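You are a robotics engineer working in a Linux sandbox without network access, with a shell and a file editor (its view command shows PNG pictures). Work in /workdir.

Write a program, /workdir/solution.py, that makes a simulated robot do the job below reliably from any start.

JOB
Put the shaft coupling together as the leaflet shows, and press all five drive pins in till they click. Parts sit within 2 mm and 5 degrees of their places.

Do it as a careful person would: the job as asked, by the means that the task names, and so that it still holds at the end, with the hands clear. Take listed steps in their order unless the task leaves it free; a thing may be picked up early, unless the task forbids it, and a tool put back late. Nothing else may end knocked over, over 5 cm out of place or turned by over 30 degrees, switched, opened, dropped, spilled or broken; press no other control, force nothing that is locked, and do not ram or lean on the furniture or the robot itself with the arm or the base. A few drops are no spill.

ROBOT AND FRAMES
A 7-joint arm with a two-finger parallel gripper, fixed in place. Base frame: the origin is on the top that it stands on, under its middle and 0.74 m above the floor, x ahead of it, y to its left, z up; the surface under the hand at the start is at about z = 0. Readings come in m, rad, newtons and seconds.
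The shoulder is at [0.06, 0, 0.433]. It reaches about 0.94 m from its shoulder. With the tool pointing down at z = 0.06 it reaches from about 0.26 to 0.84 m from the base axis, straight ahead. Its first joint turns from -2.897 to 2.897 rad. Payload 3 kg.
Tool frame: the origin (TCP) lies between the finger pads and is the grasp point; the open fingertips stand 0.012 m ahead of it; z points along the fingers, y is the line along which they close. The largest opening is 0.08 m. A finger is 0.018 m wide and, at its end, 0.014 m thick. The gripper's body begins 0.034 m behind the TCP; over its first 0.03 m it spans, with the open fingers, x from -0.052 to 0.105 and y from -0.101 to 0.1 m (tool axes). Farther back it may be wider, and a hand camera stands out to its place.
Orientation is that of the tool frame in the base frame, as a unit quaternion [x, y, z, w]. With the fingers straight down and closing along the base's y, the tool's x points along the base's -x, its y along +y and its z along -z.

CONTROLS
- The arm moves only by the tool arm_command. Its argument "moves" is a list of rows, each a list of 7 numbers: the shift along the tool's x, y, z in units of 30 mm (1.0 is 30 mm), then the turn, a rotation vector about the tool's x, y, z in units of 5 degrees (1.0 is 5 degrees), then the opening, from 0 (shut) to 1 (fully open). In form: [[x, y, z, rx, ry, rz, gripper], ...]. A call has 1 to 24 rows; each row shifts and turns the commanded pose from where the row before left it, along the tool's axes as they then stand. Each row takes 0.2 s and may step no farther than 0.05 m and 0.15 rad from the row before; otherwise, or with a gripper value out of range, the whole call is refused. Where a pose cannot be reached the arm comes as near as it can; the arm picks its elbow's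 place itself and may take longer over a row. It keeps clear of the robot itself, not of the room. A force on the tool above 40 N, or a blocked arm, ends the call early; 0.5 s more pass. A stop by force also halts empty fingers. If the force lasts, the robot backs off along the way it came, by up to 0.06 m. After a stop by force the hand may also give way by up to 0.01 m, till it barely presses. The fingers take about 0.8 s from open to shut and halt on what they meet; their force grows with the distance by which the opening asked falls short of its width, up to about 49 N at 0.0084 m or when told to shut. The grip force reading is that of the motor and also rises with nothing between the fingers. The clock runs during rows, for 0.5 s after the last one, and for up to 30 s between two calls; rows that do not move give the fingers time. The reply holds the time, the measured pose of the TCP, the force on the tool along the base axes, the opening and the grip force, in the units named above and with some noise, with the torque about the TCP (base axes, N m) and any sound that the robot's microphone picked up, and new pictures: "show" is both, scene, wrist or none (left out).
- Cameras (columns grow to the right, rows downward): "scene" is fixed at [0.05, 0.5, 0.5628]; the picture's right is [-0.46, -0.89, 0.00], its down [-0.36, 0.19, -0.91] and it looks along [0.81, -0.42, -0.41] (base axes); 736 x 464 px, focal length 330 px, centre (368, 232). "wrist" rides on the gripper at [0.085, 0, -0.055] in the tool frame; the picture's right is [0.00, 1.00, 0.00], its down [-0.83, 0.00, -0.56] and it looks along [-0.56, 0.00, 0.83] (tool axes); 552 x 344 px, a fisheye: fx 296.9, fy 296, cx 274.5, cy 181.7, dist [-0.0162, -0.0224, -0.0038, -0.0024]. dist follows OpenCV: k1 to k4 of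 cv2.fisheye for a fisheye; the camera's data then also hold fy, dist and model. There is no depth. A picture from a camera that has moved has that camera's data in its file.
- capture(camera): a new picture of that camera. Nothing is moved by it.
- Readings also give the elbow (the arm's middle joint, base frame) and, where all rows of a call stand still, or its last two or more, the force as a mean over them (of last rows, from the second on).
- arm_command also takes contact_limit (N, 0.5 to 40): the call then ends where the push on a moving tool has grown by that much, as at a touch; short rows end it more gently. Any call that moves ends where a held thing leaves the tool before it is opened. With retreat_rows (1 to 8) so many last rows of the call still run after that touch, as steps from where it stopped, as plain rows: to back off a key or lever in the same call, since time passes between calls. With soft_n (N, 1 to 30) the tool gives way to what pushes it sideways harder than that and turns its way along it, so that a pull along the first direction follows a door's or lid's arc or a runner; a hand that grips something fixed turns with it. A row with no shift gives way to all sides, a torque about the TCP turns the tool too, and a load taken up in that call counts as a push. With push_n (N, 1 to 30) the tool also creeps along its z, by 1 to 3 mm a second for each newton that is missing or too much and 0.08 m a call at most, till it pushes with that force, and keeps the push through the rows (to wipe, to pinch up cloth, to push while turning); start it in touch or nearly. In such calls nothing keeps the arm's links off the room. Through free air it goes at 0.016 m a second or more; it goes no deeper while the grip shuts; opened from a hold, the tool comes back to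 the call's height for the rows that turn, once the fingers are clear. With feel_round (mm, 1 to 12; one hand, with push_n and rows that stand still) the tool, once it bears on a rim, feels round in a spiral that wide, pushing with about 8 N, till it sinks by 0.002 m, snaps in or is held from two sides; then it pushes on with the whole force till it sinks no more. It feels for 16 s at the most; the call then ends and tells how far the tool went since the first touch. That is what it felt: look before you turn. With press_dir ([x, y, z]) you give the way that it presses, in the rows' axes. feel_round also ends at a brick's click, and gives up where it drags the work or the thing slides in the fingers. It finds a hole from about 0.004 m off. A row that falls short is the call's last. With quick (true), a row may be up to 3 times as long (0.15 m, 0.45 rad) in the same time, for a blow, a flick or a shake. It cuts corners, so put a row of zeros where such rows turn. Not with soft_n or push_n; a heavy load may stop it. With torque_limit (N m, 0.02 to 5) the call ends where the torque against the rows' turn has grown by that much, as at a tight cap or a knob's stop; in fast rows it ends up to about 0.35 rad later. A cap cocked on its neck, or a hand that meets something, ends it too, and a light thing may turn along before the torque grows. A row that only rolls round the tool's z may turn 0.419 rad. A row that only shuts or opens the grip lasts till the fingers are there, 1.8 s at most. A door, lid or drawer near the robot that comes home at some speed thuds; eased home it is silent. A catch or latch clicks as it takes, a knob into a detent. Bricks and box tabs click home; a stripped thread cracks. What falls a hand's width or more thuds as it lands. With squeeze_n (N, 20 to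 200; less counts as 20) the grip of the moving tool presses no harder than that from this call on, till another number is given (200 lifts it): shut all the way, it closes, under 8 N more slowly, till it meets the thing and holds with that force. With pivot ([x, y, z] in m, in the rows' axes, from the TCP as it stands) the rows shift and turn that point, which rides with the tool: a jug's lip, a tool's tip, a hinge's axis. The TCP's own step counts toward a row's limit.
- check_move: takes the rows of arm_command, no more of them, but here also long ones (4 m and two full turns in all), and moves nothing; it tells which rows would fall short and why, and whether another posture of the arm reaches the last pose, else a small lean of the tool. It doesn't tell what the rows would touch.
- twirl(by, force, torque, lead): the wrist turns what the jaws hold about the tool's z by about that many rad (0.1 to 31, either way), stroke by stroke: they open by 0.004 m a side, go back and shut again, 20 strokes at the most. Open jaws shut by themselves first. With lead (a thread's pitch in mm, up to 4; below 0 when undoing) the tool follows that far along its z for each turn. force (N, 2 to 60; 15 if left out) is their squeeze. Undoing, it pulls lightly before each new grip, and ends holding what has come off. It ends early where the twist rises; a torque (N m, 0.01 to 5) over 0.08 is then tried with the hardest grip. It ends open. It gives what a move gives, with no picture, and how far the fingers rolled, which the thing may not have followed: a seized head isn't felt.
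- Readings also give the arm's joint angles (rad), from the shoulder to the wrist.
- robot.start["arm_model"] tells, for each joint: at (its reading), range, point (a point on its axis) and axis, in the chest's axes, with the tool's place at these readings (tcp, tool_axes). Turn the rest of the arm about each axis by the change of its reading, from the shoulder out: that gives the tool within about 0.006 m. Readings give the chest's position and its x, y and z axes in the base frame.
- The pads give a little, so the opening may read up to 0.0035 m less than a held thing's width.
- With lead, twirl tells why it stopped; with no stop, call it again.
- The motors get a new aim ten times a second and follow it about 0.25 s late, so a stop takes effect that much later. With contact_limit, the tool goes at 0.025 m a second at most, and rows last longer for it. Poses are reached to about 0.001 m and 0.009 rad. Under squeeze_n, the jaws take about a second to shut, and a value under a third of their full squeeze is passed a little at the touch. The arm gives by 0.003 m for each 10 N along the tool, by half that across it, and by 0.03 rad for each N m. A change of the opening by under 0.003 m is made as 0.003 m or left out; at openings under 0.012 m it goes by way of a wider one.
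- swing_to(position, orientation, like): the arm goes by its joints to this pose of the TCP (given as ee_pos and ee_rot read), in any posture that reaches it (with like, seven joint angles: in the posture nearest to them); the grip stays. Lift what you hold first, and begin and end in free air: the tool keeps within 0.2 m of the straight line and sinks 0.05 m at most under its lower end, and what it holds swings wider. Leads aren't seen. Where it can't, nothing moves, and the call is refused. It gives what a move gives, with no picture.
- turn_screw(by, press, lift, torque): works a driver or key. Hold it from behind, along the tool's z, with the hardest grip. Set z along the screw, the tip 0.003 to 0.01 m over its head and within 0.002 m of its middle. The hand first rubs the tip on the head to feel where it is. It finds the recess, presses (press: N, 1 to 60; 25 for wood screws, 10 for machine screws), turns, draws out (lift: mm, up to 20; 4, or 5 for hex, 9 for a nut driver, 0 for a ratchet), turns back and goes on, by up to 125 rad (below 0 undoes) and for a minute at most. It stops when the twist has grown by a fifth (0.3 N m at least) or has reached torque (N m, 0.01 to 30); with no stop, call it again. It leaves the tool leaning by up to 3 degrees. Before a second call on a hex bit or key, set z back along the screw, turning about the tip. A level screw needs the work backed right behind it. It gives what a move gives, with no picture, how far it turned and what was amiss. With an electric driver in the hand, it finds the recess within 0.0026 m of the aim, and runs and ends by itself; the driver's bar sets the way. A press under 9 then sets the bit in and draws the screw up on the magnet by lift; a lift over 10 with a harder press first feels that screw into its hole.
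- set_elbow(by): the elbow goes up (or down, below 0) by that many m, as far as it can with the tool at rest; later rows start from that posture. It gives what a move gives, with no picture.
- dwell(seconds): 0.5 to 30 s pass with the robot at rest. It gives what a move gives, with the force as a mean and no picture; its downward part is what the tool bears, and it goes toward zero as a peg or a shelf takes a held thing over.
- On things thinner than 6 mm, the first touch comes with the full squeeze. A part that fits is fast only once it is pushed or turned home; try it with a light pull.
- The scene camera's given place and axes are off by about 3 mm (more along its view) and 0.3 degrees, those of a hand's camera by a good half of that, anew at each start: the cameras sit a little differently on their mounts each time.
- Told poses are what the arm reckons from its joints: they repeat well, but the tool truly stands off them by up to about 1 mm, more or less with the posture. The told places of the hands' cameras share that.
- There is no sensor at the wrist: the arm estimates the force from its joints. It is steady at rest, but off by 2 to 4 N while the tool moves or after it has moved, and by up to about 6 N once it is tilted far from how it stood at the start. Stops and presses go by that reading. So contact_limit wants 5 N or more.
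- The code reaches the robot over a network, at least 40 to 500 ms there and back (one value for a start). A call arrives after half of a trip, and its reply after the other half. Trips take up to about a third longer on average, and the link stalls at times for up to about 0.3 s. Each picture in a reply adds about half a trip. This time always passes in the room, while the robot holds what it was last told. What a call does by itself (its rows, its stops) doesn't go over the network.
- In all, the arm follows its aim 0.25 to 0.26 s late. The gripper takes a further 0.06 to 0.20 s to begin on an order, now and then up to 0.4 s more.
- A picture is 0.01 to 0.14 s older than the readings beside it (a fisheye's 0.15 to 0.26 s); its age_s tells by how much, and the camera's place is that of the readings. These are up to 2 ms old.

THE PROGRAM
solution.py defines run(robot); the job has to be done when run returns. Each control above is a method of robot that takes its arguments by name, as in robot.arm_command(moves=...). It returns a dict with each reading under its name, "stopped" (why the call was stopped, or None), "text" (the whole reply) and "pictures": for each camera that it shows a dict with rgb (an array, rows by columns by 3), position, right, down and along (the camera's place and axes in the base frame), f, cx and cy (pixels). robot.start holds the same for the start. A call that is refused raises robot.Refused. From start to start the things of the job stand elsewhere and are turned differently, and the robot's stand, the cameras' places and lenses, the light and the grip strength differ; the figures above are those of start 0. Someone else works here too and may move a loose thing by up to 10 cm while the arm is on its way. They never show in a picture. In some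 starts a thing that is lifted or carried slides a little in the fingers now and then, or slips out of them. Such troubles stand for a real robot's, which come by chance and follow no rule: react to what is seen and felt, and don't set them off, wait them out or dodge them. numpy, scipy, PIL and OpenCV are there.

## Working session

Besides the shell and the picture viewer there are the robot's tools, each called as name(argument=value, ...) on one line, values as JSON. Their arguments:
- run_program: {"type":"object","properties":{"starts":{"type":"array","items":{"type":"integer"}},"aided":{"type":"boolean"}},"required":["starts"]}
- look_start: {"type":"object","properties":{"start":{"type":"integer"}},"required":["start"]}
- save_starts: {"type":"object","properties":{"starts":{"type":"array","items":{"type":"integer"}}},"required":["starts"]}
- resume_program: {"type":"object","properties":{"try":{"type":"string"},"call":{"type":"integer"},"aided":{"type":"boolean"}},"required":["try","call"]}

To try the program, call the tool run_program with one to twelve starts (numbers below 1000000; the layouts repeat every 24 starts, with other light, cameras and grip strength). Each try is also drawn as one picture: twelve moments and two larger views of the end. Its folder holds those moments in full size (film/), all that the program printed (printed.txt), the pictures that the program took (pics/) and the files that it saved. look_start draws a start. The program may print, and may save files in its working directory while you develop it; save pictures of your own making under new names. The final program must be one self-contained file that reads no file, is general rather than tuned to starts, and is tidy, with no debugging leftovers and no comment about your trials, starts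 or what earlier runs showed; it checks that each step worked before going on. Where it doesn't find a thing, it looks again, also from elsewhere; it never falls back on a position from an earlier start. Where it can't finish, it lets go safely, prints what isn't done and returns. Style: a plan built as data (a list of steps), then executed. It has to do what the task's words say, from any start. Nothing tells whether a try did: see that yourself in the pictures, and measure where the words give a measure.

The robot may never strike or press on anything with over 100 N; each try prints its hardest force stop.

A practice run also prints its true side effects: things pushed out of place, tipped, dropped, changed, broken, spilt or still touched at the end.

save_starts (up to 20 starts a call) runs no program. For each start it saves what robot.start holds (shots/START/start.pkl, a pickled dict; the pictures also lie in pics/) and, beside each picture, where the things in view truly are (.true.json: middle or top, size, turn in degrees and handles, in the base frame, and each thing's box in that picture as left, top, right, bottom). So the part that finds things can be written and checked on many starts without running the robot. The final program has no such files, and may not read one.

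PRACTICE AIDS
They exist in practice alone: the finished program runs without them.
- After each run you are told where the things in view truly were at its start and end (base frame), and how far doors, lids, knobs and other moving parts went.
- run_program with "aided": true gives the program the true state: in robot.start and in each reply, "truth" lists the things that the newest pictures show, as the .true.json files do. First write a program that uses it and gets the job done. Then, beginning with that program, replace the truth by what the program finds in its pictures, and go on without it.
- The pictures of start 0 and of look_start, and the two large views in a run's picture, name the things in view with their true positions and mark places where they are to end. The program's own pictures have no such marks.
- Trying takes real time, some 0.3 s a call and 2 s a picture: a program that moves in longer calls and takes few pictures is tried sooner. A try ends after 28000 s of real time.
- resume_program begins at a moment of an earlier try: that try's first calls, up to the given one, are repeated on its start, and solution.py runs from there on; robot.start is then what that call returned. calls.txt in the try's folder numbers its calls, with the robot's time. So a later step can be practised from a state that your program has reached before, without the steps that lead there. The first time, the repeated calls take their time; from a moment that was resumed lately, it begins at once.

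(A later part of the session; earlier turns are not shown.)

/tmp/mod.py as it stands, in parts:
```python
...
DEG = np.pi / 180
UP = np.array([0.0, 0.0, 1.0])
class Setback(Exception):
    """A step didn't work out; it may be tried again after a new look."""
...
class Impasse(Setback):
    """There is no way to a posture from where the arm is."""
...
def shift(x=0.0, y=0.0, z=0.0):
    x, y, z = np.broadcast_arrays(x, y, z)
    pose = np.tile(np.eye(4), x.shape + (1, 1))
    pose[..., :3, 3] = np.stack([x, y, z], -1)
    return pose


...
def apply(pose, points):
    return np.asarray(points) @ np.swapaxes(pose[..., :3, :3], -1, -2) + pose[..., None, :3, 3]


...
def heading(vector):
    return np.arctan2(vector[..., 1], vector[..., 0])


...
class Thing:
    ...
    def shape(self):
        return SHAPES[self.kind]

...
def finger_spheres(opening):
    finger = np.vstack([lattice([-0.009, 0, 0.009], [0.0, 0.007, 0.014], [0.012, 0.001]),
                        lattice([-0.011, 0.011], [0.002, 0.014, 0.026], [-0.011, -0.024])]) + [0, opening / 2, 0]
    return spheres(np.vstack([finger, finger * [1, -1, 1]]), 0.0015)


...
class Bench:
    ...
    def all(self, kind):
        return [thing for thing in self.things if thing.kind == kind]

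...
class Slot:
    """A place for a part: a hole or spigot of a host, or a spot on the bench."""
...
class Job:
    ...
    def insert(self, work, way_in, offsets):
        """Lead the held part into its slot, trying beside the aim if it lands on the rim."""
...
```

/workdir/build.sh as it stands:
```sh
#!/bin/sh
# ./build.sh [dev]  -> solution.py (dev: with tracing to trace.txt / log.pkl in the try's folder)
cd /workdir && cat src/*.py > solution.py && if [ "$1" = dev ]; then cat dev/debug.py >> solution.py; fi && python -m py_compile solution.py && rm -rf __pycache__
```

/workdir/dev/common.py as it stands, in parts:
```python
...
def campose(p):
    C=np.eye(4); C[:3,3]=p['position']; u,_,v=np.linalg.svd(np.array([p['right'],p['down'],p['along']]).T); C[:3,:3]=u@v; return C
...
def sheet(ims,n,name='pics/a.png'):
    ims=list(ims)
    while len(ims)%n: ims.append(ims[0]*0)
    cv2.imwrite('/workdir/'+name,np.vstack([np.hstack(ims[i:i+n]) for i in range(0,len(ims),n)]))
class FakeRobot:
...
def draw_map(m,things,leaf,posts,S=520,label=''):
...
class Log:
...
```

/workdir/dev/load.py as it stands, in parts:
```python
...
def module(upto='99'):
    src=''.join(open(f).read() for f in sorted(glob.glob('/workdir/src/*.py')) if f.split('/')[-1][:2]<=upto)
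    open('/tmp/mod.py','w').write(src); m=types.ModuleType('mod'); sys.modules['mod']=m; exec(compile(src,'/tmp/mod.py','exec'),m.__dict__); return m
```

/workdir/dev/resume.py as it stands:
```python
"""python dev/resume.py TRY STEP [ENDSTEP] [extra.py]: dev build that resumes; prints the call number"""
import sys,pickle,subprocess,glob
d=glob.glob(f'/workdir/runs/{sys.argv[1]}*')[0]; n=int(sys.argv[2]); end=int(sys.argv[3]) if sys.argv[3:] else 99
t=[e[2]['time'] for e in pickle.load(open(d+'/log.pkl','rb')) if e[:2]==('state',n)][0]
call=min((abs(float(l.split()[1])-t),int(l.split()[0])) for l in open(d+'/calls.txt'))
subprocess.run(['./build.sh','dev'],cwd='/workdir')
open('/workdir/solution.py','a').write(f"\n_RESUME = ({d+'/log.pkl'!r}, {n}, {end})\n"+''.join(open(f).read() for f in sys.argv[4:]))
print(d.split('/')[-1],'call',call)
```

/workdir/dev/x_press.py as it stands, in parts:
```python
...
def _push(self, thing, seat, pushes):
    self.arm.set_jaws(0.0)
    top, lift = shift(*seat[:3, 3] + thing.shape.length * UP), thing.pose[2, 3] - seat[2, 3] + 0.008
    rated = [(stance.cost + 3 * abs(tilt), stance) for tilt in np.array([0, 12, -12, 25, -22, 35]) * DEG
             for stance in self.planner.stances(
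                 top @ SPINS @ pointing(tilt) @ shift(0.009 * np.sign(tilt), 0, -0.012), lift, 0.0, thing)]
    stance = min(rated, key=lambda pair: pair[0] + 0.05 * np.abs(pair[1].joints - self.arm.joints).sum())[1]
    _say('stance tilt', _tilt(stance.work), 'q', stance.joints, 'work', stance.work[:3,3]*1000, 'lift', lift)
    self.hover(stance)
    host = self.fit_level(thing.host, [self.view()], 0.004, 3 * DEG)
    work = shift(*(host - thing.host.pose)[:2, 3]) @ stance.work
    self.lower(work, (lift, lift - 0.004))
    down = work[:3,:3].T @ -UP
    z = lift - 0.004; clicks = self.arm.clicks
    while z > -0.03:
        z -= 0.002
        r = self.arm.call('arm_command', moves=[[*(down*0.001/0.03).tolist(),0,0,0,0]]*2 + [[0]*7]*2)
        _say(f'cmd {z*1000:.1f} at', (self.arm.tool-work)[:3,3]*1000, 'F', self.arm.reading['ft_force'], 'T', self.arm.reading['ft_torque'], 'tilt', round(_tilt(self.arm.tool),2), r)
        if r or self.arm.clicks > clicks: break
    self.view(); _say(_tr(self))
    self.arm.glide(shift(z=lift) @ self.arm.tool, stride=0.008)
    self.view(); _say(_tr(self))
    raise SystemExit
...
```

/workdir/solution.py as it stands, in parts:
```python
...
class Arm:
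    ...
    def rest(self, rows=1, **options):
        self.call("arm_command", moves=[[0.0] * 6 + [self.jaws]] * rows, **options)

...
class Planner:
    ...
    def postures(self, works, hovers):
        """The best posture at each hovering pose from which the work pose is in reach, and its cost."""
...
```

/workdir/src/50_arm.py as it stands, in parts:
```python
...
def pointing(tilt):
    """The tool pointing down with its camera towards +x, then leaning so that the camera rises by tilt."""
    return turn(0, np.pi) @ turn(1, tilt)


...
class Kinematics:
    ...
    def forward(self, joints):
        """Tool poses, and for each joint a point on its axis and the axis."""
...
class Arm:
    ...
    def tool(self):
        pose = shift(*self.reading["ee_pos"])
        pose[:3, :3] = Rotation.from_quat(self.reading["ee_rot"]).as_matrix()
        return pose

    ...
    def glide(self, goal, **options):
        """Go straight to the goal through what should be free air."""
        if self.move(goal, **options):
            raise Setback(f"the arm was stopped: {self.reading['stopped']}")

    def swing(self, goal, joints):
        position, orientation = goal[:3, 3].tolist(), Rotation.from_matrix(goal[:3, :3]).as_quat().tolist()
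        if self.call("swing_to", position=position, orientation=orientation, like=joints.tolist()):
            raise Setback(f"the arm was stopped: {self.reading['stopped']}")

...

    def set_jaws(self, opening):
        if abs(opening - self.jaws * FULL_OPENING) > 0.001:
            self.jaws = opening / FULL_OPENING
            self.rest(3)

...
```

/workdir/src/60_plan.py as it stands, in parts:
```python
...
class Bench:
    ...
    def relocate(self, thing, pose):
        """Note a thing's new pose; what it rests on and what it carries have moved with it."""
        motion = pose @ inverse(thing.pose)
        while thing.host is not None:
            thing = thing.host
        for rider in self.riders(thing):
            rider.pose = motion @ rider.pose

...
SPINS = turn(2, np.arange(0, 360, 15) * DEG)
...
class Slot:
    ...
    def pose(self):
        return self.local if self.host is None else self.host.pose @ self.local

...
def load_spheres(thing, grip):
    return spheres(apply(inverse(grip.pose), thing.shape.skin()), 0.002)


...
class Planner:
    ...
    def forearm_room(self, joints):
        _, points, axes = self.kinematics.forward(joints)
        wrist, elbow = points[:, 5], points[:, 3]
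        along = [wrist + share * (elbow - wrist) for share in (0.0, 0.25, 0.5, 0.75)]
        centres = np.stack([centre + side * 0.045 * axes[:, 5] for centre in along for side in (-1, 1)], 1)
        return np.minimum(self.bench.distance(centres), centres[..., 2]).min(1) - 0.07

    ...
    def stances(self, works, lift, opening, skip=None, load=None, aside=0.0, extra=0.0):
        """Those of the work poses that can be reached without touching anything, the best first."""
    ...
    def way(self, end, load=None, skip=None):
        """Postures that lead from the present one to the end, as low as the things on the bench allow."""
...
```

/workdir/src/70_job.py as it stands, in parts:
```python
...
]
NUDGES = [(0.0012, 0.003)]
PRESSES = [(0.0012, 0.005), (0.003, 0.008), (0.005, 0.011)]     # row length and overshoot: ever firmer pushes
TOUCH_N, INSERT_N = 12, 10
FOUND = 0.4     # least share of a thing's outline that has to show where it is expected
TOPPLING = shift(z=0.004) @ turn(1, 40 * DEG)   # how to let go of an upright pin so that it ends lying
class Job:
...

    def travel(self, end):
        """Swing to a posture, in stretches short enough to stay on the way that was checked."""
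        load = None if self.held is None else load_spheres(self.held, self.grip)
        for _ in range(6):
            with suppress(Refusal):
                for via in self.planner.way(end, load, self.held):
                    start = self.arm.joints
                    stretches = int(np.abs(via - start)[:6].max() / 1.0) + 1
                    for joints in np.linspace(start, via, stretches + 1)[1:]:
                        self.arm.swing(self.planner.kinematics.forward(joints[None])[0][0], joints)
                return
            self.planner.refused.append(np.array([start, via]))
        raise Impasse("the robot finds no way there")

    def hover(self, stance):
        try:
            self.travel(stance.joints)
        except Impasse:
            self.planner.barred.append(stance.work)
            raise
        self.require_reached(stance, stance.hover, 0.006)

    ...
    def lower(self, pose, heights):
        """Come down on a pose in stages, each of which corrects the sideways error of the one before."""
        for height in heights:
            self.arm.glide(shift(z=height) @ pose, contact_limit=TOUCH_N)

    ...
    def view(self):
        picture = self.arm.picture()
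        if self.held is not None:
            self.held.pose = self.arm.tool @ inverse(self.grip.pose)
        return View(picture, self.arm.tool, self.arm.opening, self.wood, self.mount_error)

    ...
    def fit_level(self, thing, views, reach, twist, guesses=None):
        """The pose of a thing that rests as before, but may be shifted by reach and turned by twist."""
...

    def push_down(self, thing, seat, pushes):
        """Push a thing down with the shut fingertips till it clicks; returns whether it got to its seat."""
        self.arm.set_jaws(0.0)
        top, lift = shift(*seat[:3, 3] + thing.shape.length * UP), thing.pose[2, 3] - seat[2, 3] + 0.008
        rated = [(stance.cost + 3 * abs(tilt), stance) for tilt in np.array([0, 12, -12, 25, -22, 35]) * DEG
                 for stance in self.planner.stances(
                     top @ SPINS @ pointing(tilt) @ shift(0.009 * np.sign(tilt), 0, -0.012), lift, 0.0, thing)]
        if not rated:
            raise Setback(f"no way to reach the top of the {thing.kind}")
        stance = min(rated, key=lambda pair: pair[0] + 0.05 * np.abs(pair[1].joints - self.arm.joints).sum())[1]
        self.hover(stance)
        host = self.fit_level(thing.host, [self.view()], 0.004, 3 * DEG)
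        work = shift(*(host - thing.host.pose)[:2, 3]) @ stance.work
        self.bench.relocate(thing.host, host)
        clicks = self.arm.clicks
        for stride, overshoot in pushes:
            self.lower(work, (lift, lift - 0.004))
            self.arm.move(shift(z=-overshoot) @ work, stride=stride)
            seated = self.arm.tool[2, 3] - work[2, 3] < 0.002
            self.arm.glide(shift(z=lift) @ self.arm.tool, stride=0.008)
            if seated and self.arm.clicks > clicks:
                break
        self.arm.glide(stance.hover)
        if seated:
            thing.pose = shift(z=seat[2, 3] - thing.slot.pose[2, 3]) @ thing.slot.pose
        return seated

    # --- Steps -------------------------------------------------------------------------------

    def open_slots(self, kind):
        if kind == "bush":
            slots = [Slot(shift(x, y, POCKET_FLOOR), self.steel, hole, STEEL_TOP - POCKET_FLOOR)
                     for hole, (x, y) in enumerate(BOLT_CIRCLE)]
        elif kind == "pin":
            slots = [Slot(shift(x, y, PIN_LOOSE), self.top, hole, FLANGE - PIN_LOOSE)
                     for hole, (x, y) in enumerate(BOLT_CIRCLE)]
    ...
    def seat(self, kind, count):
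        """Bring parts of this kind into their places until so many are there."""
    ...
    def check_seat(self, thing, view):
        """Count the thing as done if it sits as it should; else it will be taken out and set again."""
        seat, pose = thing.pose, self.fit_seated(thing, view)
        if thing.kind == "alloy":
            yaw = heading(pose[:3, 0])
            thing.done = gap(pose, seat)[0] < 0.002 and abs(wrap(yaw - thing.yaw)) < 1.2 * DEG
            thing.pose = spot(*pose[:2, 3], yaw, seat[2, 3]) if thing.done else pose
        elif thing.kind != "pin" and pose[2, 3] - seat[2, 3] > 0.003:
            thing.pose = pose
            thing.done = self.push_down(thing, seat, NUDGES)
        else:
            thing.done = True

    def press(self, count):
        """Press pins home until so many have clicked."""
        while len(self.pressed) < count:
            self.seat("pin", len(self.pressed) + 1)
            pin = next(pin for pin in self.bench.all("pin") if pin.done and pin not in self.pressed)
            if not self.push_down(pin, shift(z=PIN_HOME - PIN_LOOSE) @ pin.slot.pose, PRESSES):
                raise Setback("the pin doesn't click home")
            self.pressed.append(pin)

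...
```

```bash
cd /workdir && cat runs/018_start47/trace.txt | cut -c1-230; sed -n '/push False/,/push True/p' runs/013_start47/trace.txt | cut -c1-200 | tail -12
```

```text
[909] STEP 12 press pin 2 till it clicks
[910] stance tilt 25.0 q [ 1.23  0.2   0.02  2.65 -0.21  0.72 -0.13] work [176.08 290.57  87.93] lift 0.0295
[913]   fit_level alloy v1 sup 0.95 d [-0.24  0.39 -0.38] r [0.   0.   0.55] TRUE-ERR [-1.47  0.37 -0.54] yaw 0.1 
[918] cmd 23.5 at [-0.04 -0.06 23.57] F [4.3, 0.4, -2.5] T [-0.39, 0.33, -0.15] tilt 24.91 None
[920] cmd 21.5 at [-0.14 -0.36 21.27] F [4.3, -0.4, -2.3] T [-0.31, 0.32, -0.22] tilt 24.91 None
[921] cmd 19.5 at [-0.34  0.04 20.77] F [3.9, -0.1, 0.4] T [-0.33, 0.27, -0.14] tilt 24.83 None
[923] cmd 17.5 at [-0.14  0.34 19.57] F [4.0, 0.4, 3.6] T [-0.26, 0.24, -0.14] tilt 24.83 None
[924] cmd 15.5 at [-0.14  0.84 18.87] F [4.1, 0.5, 6.8] T [-0.23, 0.28, -0.18] tilt 24.73 None
[926] cmd 13.5 at [-0.04  0.34 14.77] F [4.5, 1.0, 1.7] T [-0.2, 0.28, -0.2] tilt 24.83 None
[927] cmd 11.5 at [-0.04  0.54 12.97] F [3.2, 1.6, 3.8] T [-0.34, 0.17, -0.22] tilt 24.91 None
[929] cmd 9.5 at [-0.04  0.44 12.67] F [2.8, 2.1, 7.2] T [-0.41, 0.18, -0.25] tilt 24.83 None
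[930] cmd 7.5 at [-0.14  0.84 12.27] F [2.6, -0.2, 15.0] T [-0.37, 0.15, -0.23] tilt 24.83 None
[932] cmd 5.5 at [-0.04  0.84 12.07] F [2.3, -1.4, 18.4] T [-0.36, 0.17, -0.23] tilt 24.83 None
[933] cmd 3.5 at [ 0.06  0.74 11.57] F [1.9, -3.2, 25.1] T [-0.37, 0.19, -0.24] tilt 24.83 None
[935] cmd 1.5 at [ 0.16  0.74 11.07] F [1.4, -4.4, 29.4] T [-0.38, 0.19, -0.23] tilt 24.83 None
[936]     arm_command STOP stopped in row 3: the force on the tool passed its limit at 40 N (the readings are from after the stop) [] F [4.5, 2.0, 2.1] at [176.4 292.2  99.5]
[936] cmd -0.5 at [ 0.56  1.24 11.57] F [4.5, 2.0, 2.1] T [-0.44, 0.19, -0.11] tilt 24.83 stopped in row 3: the force on the tool passed its limit at 40 N (the readings are from after the stop); the commanded pose is now the measu
[937] [('drive pin', array([135., 314.,  52.])), ('drive pin', array([177., 294.,  63.]))]
[940] [('drive pin', array([135., 314.,  52.])), ('drive pin', array([177., 294.,  63.]))]
[940] END cpu 3 real 737
[937]   push False
[940]    vias 1 0.5s
[974] map 11s steel(0.169,0.333) block(0.378,0.160) pinL(0.461,0.107) pinL(0.326,0.081) pinL(0.435,0.226) posts 36 leaflet True
[989]     swing posture [ 0.48  0.01 -0.01  2.55 -0.01  1.03 -0.01] -> [ 0.26  0.01  0.22  2.55 -0.01  1.03 -0.01]
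[998]   fit_level alloy v91 sup 0.93 d [ 0.12 -0.56  0.7 ] r [-0.    0.    1.29] TRUE-ERR [-1.34 -0.37  0.08] yaw 0.3 
[998]   stock pin []
[998] map 11s steel(0.169,0.332) block(0.378,0.160) pinL(0.461,0.107) pinL(0.326,0.081) pinL(0.435,0.226) posts 36 leaflet True
[1020]   fit_level alloy v92 sup 0.92 d [ 0.15  0.17 -0.23] r [ 0.    0.   -0.03] TRUE-ERR [-1.18 -0.2  -0.14] yaw 0.3 
[1029]     arm_command   ['heard: snap'] F [2.4, 1.7, 10.3] at [174.7 287.3  87.3]
[1033]   push True
```

```bash
cd /workdir && python - <<'E'
s=open('dev/x_press.py').read()
s=s.replace("""        z -= 0.002
        r = self.arm.call('arm_command', moves=[[*(down*0.001/0.03).tolist(),0,0,0,0]]*2 + [[0]*7]*2)""","""        st = 0.002 if self.arm.reading['ft_force'][2] < 22 else 0.0004
        z -= st
        r = self.arm.call('arm_command', moves=[[*(down*st/2/0.03).tolist(),0,0,0,0]]*2 + [[0]*7]*2)""")
open('dev/x_press.py','w').write(s)
E
python dev/resume.py 013_start47 12 13 dev/x_press.py
```

```text
013_start47 call (0.0, 414)
```

resume_program(try="013_start47", call=414, aided=true)

```text
start 47: the program ran to its end; ended at 948 s after 27 calls; force stops 0; side effects: none; picture: runs/019_start47/film.png
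truly, at the start (base frame, m): steel coupling half middle [0.17, 0.333, 0.023], turned -150.0 degrees; centring plug middle [0.226, 0.555, 0.02], turned 109.0 degrees; alloy coupling half middle [0.223, 0.122, 0.019], turned 68.0 degrees; buffer bush middle [0.143, 0.563, 0.01], turned 66.0 degrees; buffer bush middle [0.318, 0.695, 0.01], turned 136.0 degrees; buffer bush middle [0.358, 0.517, 0.01], turned -128.0 degrees; buffer bush middle [0.189, 0.654, 0.01], turned 106.0 degrees; buffer bush middle [0.298, 0.362, 0.01], turned -116.0 degrees; drive pin middle [0.326, 0.081, 0.008], turned 90.0 degrees; drive pin middle [0.285, 0.479, 0.008], turned 110.0 degrees; drive pin middle [0.404, 0.358, 0.008], turned 68.0 degrees; drive pin middle [0.462, 0.106, 0.008], turned 141.0 degrees; drive pin middle [0.435, 0.227, 0.008], turned 124.0 degrees; pin block middle [0.38, 0.16, 0.013], turned -90.0 degrees
truly, at the end (base frame, m): steel coupling half middle [0.17, 0.333, 0.023], turned -151.0 degrees; centring plug middle [0.17, 0.333, 0.048], turned 137.0 degrees; alloy coupling half middle [0.17, 0.333, 0.069], turned -151.0 degrees; buffer bush middle [0.209, 0.328, 0.04], turned 81.0 degrees; drive pin middle [0.326, 0.081, 0.008], turned 90.0 degrees; drive pin middle [0.135, 0.314, 0.052], turned 38.0 degrees; drive pin middle [0.178, 0.294, 0.053], turned 132.0 degrees; drive pin middle [0.462, 0.106, 0.008], turned 141.0 degrees; drive pin middle [0.435, 0.227, 0.008], turned 124.0 degrees; pin block middle [0.38, 0.16, 0.013], turned -90.0 degrees; shaft coupling leaflet middle [0.582, 0.352, 0.133], turned -89.0 degrees
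```

```bash
cd /workdir && cat runs/019_start47/trace.txt | cut -c1-200
```

```text
[909] STEP 12 press pin 2 till it clicks
[910] stance tilt 25.0 q [ 1.23  0.2   0.02  2.65 -0.21  0.72 -0.13] work [176.08 290.57  87.93] lift 0.0295
[913]   fit_level alloy v1 sup 0.94 d [-0.31  0.2  -0.42] r [0.   0.   0.33] TRUE-ERR [-1.54  0.18 -0.57] yaw -0.1 
[918] cmd 23.5 at [ 0.43 -0.37 23.67] F [2.8, 1.6, -1.2] T [-0.47, 0.12, 0.01] tilt 24.83 None
[920] cmd 21.5 at [ 0.43 -0.47 21.57] F [2.8, 1.1, -1.4] T [-0.35, 0.25, -0.11] tilt 24.83 None
[921] cmd 19.5 at [ 0.23 -0.17 20.67] F [2.9, 1.3, 1.0] T [-0.34, 0.25, -0.12] tilt 24.83 None
[923] cmd 17.5 at [ 0.03  0.03 19.77] F [2.9, 0.8, 3.0] T [-0.32, 0.14, -0.05] tilt 24.83 None
[924] cmd 15.5 at [ 0.23  0.53 18.97] F [2.5, -0.3, 7.1] T [-0.25, 0.26, -0.05] tilt 24.83 None
[926] cmd 13.5 at [ 0.23  0.43 18.57] F [2.3, -2.2, 13.6] T [-0.27, 0.27, -0.04] tilt 24.83 None
[927] cmd 11.5 at [ 0.23 -0.27 13.17] F [3.5, 0.7, 3.4] T [-0.2, 0.38, -0.15] tilt 24.91 None
[928] cmd 9.5 at [ 0.63  0.33 12.77] F [3.1, 0.5, 8.0] T [-0.16, 0.37, -0.2] tilt 24.83 None
[930] cmd 7.5 at [ 0.13  0.43 11.97] F [2.7, -1.6, 14.3] T [-0.25, 0.24, -0.15] tilt 24.83 None
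[932] cmd 5.5 at [ 0.13  0.43 11.77] F [2.5, -2.8, 18.5] T [-0.25, 0.25, -0.16] tilt 24.83 None
[933] cmd 3.5 at [ 0.53  0.33 11.47] F [2.0, -4.7, 25.1] T [-0.27, 0.27, -0.15] tilt 24.75 None
[934] cmd 3.1 at [ 0.63  0.33 11.17] F [1.9, -4.8, 25.4] T [-0.27, 0.28, -0.15] tilt 24.75 None
[936] cmd 2.7 at [ 0.63  0.33 10.97] F [1.9, -4.9, 25.6] T [-0.28, 0.29, -0.16] tilt 24.75 None
[937] cmd 2.3 at [ 0.53  0.43 10.77] F [1.8, -5.0, 25.8] T [-0.27, 0.29, -0.15] tilt 24.75 None
[939] cmd 1.9 at [ 0.53  0.43 10.57] F [1.7, -5.9, 29.0] T [-0.27, 0.29, -0.17] tilt 24.75 None
[940] cmd 1.5 at [ 0.63 -0.07  9.57] F [2.3, -6.3, 25.5] T [-0.33, 0.31, -0.16] tilt 24.91 None
[942] cmd 1.1 at [0.73 0.33 7.17] F [2.4, -2.1, 17.9] T [-0.43, 0.19, 0.05] tilt 24.75 None
[943] cmd -0.9 at [0.63 0.23 2.97] F [2.2, -0.2, 10.1] T [-0.27, 0.38, -0.13] tilt 24.73 None
[945]     arm_command   ['heard: snap'] F [2.4, -0.3, 10.0] at [176.4 290.7  89. ]
[945] cmd -2.9 at [ 0.63 -0.07  1.07] F [2.4, -0.3, 10.0] T [-0.21, 0.39, -0.19] tilt 24.73 None
[946] [('drive pin', array([135., 314.,  52.])), ('drive pin', array([178., 294.,  53.]))]
[948] [('drive pin', array([135., 314.,  52.])), ('drive pin', array([178., 294.,  53.]))]
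[948] END cpu 2 real 105
```

```bash
cd /workdir
python - <<'E'
s=open('src/50_arm.py').read()
s=s.replace('''    def set_jaws(self, opening):''','''    def sink(self, depth):
        """Aim lower than before, which pushes harder on what is in the way; returns the push, None after a stop."""
        row = [*(-self.tool[2, :3] * depth / 2 / 0.03).tolist(), 0.0, 0.0, 0.0, self.jaws]
        stopped = self.call("arm_command", moves=[row] * 2 + [[0.0] * 6 + [self.jaws]] * 2)
        return None if stopped else self.reading["ft_force"][2]

    def set_jaws(self, opening):''')
open('src/50_arm.py','w').write(s)

s=open('src/60_plan.py').read()
s=s.replace("for share in (0.0, 0.25, 0.5, 0.75)]","for share in np.linspace(0, 1, 5)]")
open('src/60_plan.py','w').write(s)

s=open('src/70_job.py').read()
s=s.replace('''NUDGES = [(0.0012, 0.003)]
PRESSES = [(0.0012, 0.005), (0.003, 0.008), (0.005, 0.011)]     # row length and overshoot: ever firmer pushes
TOUCH_N, INSERT_N = 12, 10
''','''TOUCH_N, INSERT_N, NUDGE_N, PRESS_N = 12, 10, 18, 37
''')
old=s[s.index('    def travel(self, end):'):s.index('    def hover(self, stance):')]
s=s.replace(old,'''    def swing_along(self, start, end, longest):
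        """Swing in stretches short enough to stay on the way that was checked, and shorter if the robot refuses."""
        stops = np.linspace(start, end, int(np.abs(end - start).max() / longest) + 2)
        for before, joints in zip(stops, stops[1:]):
            try:
                self.arm.swing(self.planner.kinematics.forward(joints[None])[0][0], joints)
            except Refusal:
                if longest < 0.5:
                    raise
                self.swing_along(before, joints, min(np.abs(joints - before).max() / 2.5, 0.4))

    def travel(self, end):
        load = None if self.held is None else load_spheres(self.held, self.grip)
        for _ in range(4):
            with suppress(Refusal):
                for via in self.planner.way(end, load, self.held):
                    self.swing_along(self.arm.joints, via, 1.1)
                return
            self.planner.refused.append(np.array([self.arm.joints, via]))
        raise Impasse("the robot finds no way there")

''')
old=s[s.index('    def push_down(self, thing, seat, pushes):'):s.index('    # --- Steps ---')]
s=s.replace(old,'''    def bear_down(self, work, force):
        """Push with a growing force, which is then kept up, till the work pose is reached; False if it isn't."""
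        clicks, push = self.arm.clicks, 0.0
        for _ in range(45):
            push = self.arm.sink(np.clip((force - push) * 0.00015, -0.001, 0.003))
            clicked = self.arm.clicks > clicks
            arrived = self.arm.tool[2, 3] - work[2, 3] < (0.004 if clicked else 0.002)
            if push is None or arrived and push > force * (0.4 if clicked else 0.7):
                break
        return arrived

    def push_down(self, thing, seat, force):
        """Push a thing down with the shut fingertips; returns whether it got to its seat."""
        self.arm.set_jaws(0.0)
        top, lift = shift(*seat[:3, 3] + thing.shape.length * UP), thing.pose[2, 3] - seat[2, 3] + 0.008
        rated = [(stance.cost + 3 * abs(tilt), stance) for tilt in np.array([0, 12, -12, 25, -22, 35]) * DEG
                 for stance in self.planner.stances(
                     top @ SPINS @ pointing(tilt) @ shift(0.009 * np.sign(tilt), 0, -0.012), lift, 0.0, thing)]
        if not rated:
            raise Setback(f"no way to reach the top of the {thing.kind}")
        stance = min(rated, key=lambda pair: pair[0] + 0.05 * np.abs(pair[1].joints - self.arm.joints).sum())[1]
        self.hover(stance)
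        host = self.fit_level(thing.host, [self.view()], 0.004, 3 * DEG)
        work = shift(*(host - thing.host.pose)[:2, 3]) @ stance.work
        self.bench.relocate(thing.host, host)
        for _ in range(3):
            self.lower(work, (lift, lift - 0.004))
            seated = self.bear_down(work, force)
            self.arm.glide(shift(z=lift) @ self.arm.tool, stride=0.008)
            if seated:
                thing.pose = shift(z=seat[2, 3] - thing.slot.pose[2, 3]) @ thing.slot.pose
                break
        else:
            self.planner.barred.append(stance.work)
        self.arm.glide(stance.hover)
        return seated

''')
s=s.replace("self.push_down(thing, seat, NUDGES)","self.push_down(thing, seat, NUDGE_N)").replace("pin.slot.pose, PRESSES)","pin.slot.pose, PRESS_N)")
open('src/70_job.py','w').write(s)
E
tail -40 runs/013_start45/trace.txt | cut -c1-200; cat runs/013_start45/printed.txt
```

```text
[545]   pick True 0.0166
[545]    vias 1 0.6s
[554]   measure_grip pin v47 sup 0.97 d [-0.63 -0.01 -0.48] r [ 0.    0.22 -0.  ] TRUE-ERR [-0.47 -0.15  0.76] 
[554]   measure_grip pin v47 sup 0.97 d [-0.78 -0.01 -0.35] r [ 0.    0.33 -0.  ] TRUE-ERR [-0.31 -0.03  0.79] 
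[554]   fit_level alloy v47 sup 0.97 d [-0.2  -0.05  0.15] r [-0.    0.    0.69] TRUE-ERR [ 0.29  1.2  -0.04] yaw 0.4 
[561]     arm_command STOP stopped in row 7: TOUCH [] F [-2.5, -0.2, 2.5] at [564.5  57.3  98.2]
[567]   insert True way 10.0 off [-0.92  0.04  0.35] F [-0.2, -0.9, 4.7]
[572]   fit_seated pin v48 sup 0.94 d [-0.49  0.75 -0.09] r [-1.71 -0.49 -0.  ] TRUE-ERR [-0.08  0.85  0.27] 
[572] STEP 16 press pin 4 till it clicks
[582]   fit_level alloy v49 sup 0.93 d [-0.2   0.43 -0.08] r [ 0.    0.   -0.06] TRUE-ERR [ 0.09  1.63 -0.13] yaw 0.3 
[592]     arm_command   ['heard: snap'] F [-1.2, -0.3, 9.4] at [572.3  61.9  85.9]
[596]   push True
[596] STEP 17 set pin 5 into its hole
[632] map 7s steel(0.595,0.095) block(0.486,-0.145) pinL(0.708,0.049) posts 14 leaflet True
[648]   fit_level alloy v58 sup 0.92 d [-0.23 -0.2   0.14] r [ 0.    0.   -0.03] TRUE-ERR [-0.14  1.43  0.02] yaw 0.2 
[648]   stock pin []
[648] map 6s steel(0.595,0.095) block(0.486,-0.145) pinL(0.708,0.049) posts 14 leaflet True
[660]    vias 1 0.6s
[696] map 8s steel(0.595,0.095) block(0.486,-0.144) pinL(0.708,0.050) posts 15 leaflet True
[729] map 14s steel(0.595,0.095) block(0.486,-0.144) pinL(0.708,0.050) posts 18 leaflet True
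[756]   fit_level alloy v73 sup 0.84 d [0.24 0.02 0.3 ] r [ 0.   -0.   -0.02] TRUE-ERR [0.11 1.44 0.32] yaw 0.2 
[756]   stock pin []
[756] map 14s steel(0.595,0.095) block(0.486,-0.144) pinL(0.708,0.050) posts 18 leaflet True
[777]    vias 1 0.3s
[809] map 6s steel(0.595,0.095) block(0.486,-0.144) pinL(0.708,0.050) posts 11 leaflet True
[824]   fit_level alloy v82 sup 0.90 d [-0.23  0.25 -0.26] r [ 0.   -0.   -0.17] TRUE-ERR [-0.12  1.7   0.06] yaw 0.0 
[824]   stock pin []
[824] map 7s steel(0.595,0.095) block(0.486,-0.144) pinL(0.708,0.050) posts 11 leaflet True
[837]    vias 1 0.4s
[870] map 6s steel(0.595,0.095) block(0.486,-0.144) pinL(0.708,0.050) posts 14 leaflet True
[885]   fit_level alloy v91 sup 0.88 d [ 0.19 -0.27  0.03] r [ 0.    0.   -0.23] TRUE-ERR [0.07 1.43 0.08] yaw -0.0 
[885]   stock pin []
[885] map 7s steel(0.595,0.095) block(0.486,-0.144) pinL(0.708,0.050) posts 14 leaflet True
[897]    vias 1 0.5s
[929] map 8s steel(0.595,0.095) block(0.486,-0.144) pinL(0.709,0.050) posts 15 leaflet True
[960] map 14s steel(0.595,0.095) block(0.486,-0.144) pinL(0.708,0.049) posts 20 leaflet True
[988]   fit_level alloy v106 sup 0.90 d [ 0.   -0.05  0.07] r [ 0.   -0.   -0.08] TRUE-ERR [0.07 1.38 0.15] yaw 0.0 
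[988]   stock pin []
[988] map 12s steel(0.595,0.095) block(0.486,-0.144) pinL(0.708,0.049) posts 20 leaflet True
[1009] END cpu 245 real 2088
set pin 5 into its hole: no way to take a pin to its place
set pin 5 into its hole: no way to take a pin to its place
set pin 5 into its hole: no way to take a pin to its place
set pin 5 into its hole: no way to take a pin to its place
set pin 5 into its hole: no way to take a pin to its place
set pin 5 into its hole: no way to take a pin to its place
Not done: set pin 5 into its hole; press pin 5 till it clicks; move clear
```

```bash
cd /workdir && cat dev/load.py && cat >> dev/common.py <<'E'
def job_at(m,L,n=None,entry=None):
    """job in the state at the start of plan step n (or of the last one)"""
    d=[e[2] for e in L.L if e[0]=='state' and n in(None,e[1])][-1]
    r=FakeRobot(); r.start=dict(L.L[0][1]); r.start['joint angles']=list(d['joints']); j=m.Job(r); b=j.bench
    b.things=[m.Thing(k,p,None,dn) for k,p,dn,_ in d['things']]
    for t,(_,_,_,sl) in zip(b.things,d['things']): t.slot=sl and m.Slot(sl[0],b.things[sl[1]],*sl[2:])
    b.leaflet,b.posts,b.inland=d['leaflet'],d['posts'],d['inland'].astype(float); j.steel=b.all('steel')[0]; j.pressed=[b.things[i] for i in d['pressed']]
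    return j
E
export OMP_NUM_THREADS=1; cat > /tmp/a.py <<'E'
import sys; sys.path.insert(0,'/workdir/dev')
from common import *
m=module('70'); ims=[]
for run,n in (('013_start45',17),('013_start46',2),('013_start25',8)):
    L=Log(m,run); j=job_at(m,L,n); b=j.bench
    ims.append(draw_map(m,[(t.kind,t.pose) for t in b.things],b.leaflet,b.posts,label=run))
    print(run,[(t.kind,t.middle,round(t.yaw/m.DEG)) for t in b.things if not t.slot], b.leaflet[:3,3], m.heading(b.leaflet[:3,0])/m.DEG)
sheet(ims,3)
E
python /tmp/a.py
```

```text
import glob, pickle, json, sys, time, types
def module(upto='99'):
    src=''.join(open(f).read() for f in sorted(glob.glob('/workdir/src/*.py')) if f.split('/')[-1][:2]<=upto)
    open('/tmp/mod.py','w').write(src); m=types.ModuleType('mod'); sys.modules['mod']=m; exec(compile(src,'/tmp/mod.py','exec'),m.__dict__); return m
013_start45 [('steel', array([0.6 , 0.09, 0.02]), -54), ('block', array([ 0.49, -0.15,  0.01]), 51), ('pin', array([0.71, 0.05, 0.01]), 46)] [0.79 0.08 0.  ] -47.25071094566701
013_start46 [('steel', array([0.53, 0.04, 0.02]), 41), ('alloy', array([0.24, 0.05, 0.02]), 0), ('block', array([ 0.42, -0.19,  0.01]), 45), ('plug', array([0.63, 0.09, 0.02]), 0), ('bush', array([ 0.83, -0.  ,  0.01]), 0), ('bush', array([0.57, 0.16, 0.01]), 0), ('bush', array([0.78, 0.06, 0.01]), 0), ('bush', array([0.67, 0.32, 0.01]), 0), ('bush', array([ 0.56, -0.06,  0.01]), 0), ('pin', array([ 0.25, -0.32,  0.01]), 83), ('pin', array([0.41, 0.07, 0.01]), 78), ('pin', array([ 0.24, -0.24,  0.01]), 139), ('pin', array([ 0.44, -0.01,  0.01]), 33), ('pin', array([ 0.39, -0.15,  0.01]), 46)] [ 0.59 -0.13  0.  ] -47.51889780265911
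013_start25 [('steel', array([0.68, 0.26, 0.02]), -77), ('alloy', array([ 0.19, -0.05,  0.02]), 0), ('block', array([ 0.38, -0.23,  0.01]), 45), ('pin', array([0.67, 0.03, 0.01]), 111), ('pin', array([ 0.55, -0.09,  0.01]), -53), ('pin', array([ 0.27, -0.  ,  0.01]), 99), ('pin', array([ 0.49, -0.22,  0.01]), -86), ('pin', array([ 0.4 , -0.28,  0.01]), 36)] [ 0.62 -0.13  0.  ] -44.386598196444545
```

View /workdir/pics/a.png

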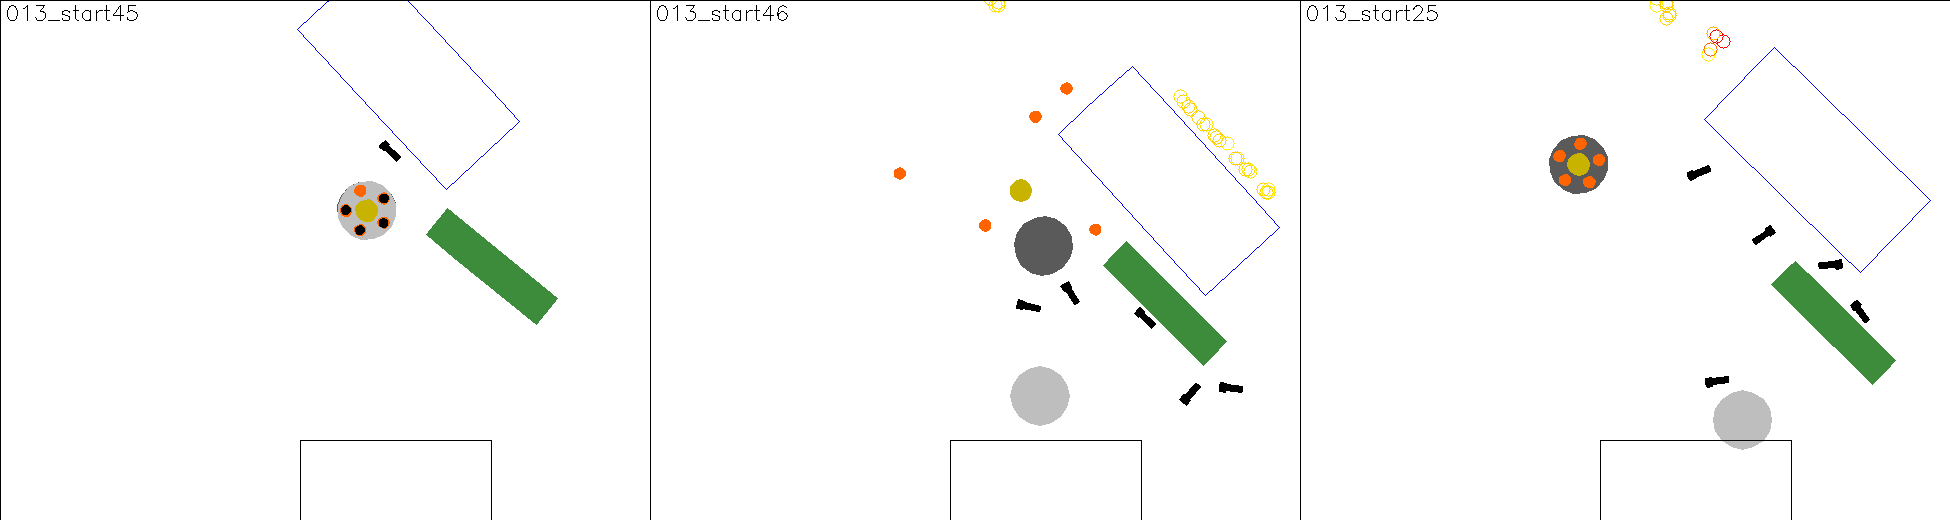

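```bash
cd /workdir && ls runs/00[3-7]*/pics | grep -c scene; ls runs/003_start21/pics | head -40; ls pics; python - <<'E'
import json
t=json.load(open('/workdir/shots/21/pics/000_scene.true.json')) if False else None
E
ls shots/21 shots/21/pics
```

```text
14
000_scene.json
000_scene.png
000_wrist.json
000_wrist.png
003_wrist.json
003_wrist.png
008_wrist.json
008_wrist.png
013_wrist.json
013_wrist.png
018_wrist.json
018_wrist.png
023_wrist.json
023_wrist.png
028_wrist.json
028_wrist.png
033_wrist.json
033_wrist.png
039_wrist.json
039_wrist.png
044_wrist.json
044_wrist.png
049_wrist.json
049_wrist.png
053_wrist.json
053_wrist.png
058_wrist.json
058_wrist.png
063_wrist.json
063_wrist.png
068_wrist.json
068_wrist.png
073_wrist.json
073_wrist.png
075_scene.json
075_scene.png
a.png
b.png
e0.png
e1.png
lay.png
sc0.png
sc1.png
sc2.png
sc3.png
shots/21:
pics
start.pkl

shots/21/pics:
000_scene.json
000_scene.png
000_scene.true.json
000_wrist.json
000_wrist.png
000_wrist.true.json
```

```bash
cd /workdir && ./build.sh && cat >> solution.py <<'E'

def run(robot):
    import pickle
    job = Job(robot); arm = job.arm; out = []
    cam = robot.start['pictures']['scene']; C = np.array(cam['position']); A = np.array(cam['along'])
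    arm.glide(shift(z=0.1) @ arm.tool)
    for name, R in (('side', np.array([-np.array(cam['right']), A, np.array(cam['down'])]).T), ('back', np.array([A, np.array(cam['right']), np.array(cam['down'])]).T), ('side2', np.array([np.array(cam['right']), -A, np.array(cam['down'])]).T)):
        u, _, v = np.linalg.svd(R); R = u @ v
        print(name, np.linalg.det(R))
        T = np.eye(4); T[:3, :3] = R; T[:3, 3] = C + 0.30 * A + 0.07 * R[:, 2]
        q, c = job.planner.postures(T[None], T[None]); print(q, c)
        try:
            job.swing_along(arm.joints, q[0], 1.0)
        except Setback as e: print(e); continue
        arm.rest(show='scene'); out.append((name, arm.tool, arm.reading['pictures']['scene']))
    pickle.dump(out, open('hand.pkl', 'wb'))
E
```

```text
(no output)
```

run_program(starts=[21], aided=true)

```text
start 21: the program ran to its end; ended at 22 s after 12 calls; force stops 0; side effects: none; picture: runs/020_start21/film.png
truly, at the start (base frame, m): steel coupling half middle [0.595, 0.093, 0.023], turned -55.0 degrees; centring plug middle [0.442, 0.093, 0.02], turned 46.0 degrees; alloy coupling half middle [0.283, -0.078, 0.019], turned -153.0 degrees; buffer bush middle [0.584, 0.322, 0.01], turned -173.0 degrees; buffer bush middle [0.647, 0.18, 0.01], turned 64.0 degrees; buffer bush middle [0.747, 0.118, 0.01], turned 101.0 degrees; buffer bush middle [0.685, 0.289, 0.01], turned 149.0 degrees; buffer bush middle [0.593, 0.233, 0.01], turned -74.0 degrees; drive pin middle [0.709, 0.048, 0.008], turned -131.0 degrees; drive pin middle [0.555, -0.194, 0.008], turned 102.0 degrees; drive pin middle [0.556, -0.144, 0.008], turned 37.0 degrees; drive pin middle [0.466, 0.179, 0.008], turned -77.0 degrees; drive pin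 middle [0.351, 0.048, 0.008], turned 78.0 degrees; pin block middle [0.487, -0.146, 0.013], turned -129.0 degrees; shaft coupling leaflet middle [0.854, 0.011, 0.133], turned -137.0 degrees
truly, at the end (base frame, m): steel coupling half middle [0.595, 0.093, 0.023], turned -55.0 degrees; centring plug middle [0.442, 0.093, 0.02], turned 46.0 degrees; alloy coupling half middle [0.283, -0.078, 0.019], turned -153.0 degrees; buffer bush middle [0.584, 0.322, 0.01], turned -173.0 degrees; buffer bush middle [0.685, 0.289, 0.01], turned 149.0 degrees; drive pin middle [0.555, -0.194, 0.008], turned 102.0 degrees; drive pin middle [0.556, -0.144, 0.008], turned 37.0 degrees; drive pin middle [0.466, 0.179, 0.008], turned -77.0 degrees; drive pin middle [0.351, 0.048, 0.008], turned 78.0 degrees
side 1.0000000000000013
[[ 1.16055191 -0.35666509 -0.20973848  2.32299168  0.5414959   1.2837937
  -3.43733349]] [0.9738966]
back 1.0000000000000009
[[ 9.23387567e-01 -3.45973690e-01 -1.00115667e-04  2.31507026e+00
   6.06885387e-01  1.32433122e+00 -1.92023190e+00]] [0.12144716]
side2 1.0000000000000013
[[ 9.23217322e-01 -3.46095635e-01 -1.01552311e-04  2.31527679e+00
   6.06862994e-01  1.32435171e+00 -3.49619072e-01]] [0.12144369]
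```

```bash
cd /workdir && cat > /tmp/hand.py <<'E'
import sys; sys.path.insert(0,'/workdir/dev')
from common import *
m=module('70'); ims=[]
for name,T,p in pickle.load(open('runs/020_start21/hand.pkl','rb')):
    C=campose(p); S=2; im=cv2.resize(p['rgb'][...,::-1].copy(),None,fx=S,fy=S,interpolation=cv2.INTER_CUBIC)
    def px(P):
        c=m.apply(np.linalg.inv(C)@T,P); return (c[:,:2]/c[:,2:]*p['f']+[p['cx'],p['cy']])*S, c[:,2]
    mask=np.zeros(im.shape[:2],np.uint8)
    sp=np.vstack([m.HAND_SPHERES,m.finger_spheres(.08)]); uv,z=px(sp[:,:3])
    for u,d,r in zip(uv,z,sp[:,3]): cv2.circle(mask,tuple(u.round().astype(int).tolist()),int(r/d*p['f']*S+.5),255,-1)
    cv2.drawContours(im,cv2.findContours(mask,cv2.RETR_LIST,cv2.CHAIN_APPROX_NONE)[0],-1,(0,0,255),1)
    ax=1 if name=='back' else 0
    for a in np.arange(-.12,.121,.02):
        for zz in np.arange(-.24,.021,.02):
            P=np.zeros((1,3)); P[0,ax]=a; P[0,2]=zz; cv2.circle(im,tuple(px(P)[0][0].round().astype(int).tolist()),1,(0,255,0),-1)
    ims.append(im[80:700,420:1060])
sheet(ims,3)
E
python /tmp/hand.py
```

```text
(no output)
```

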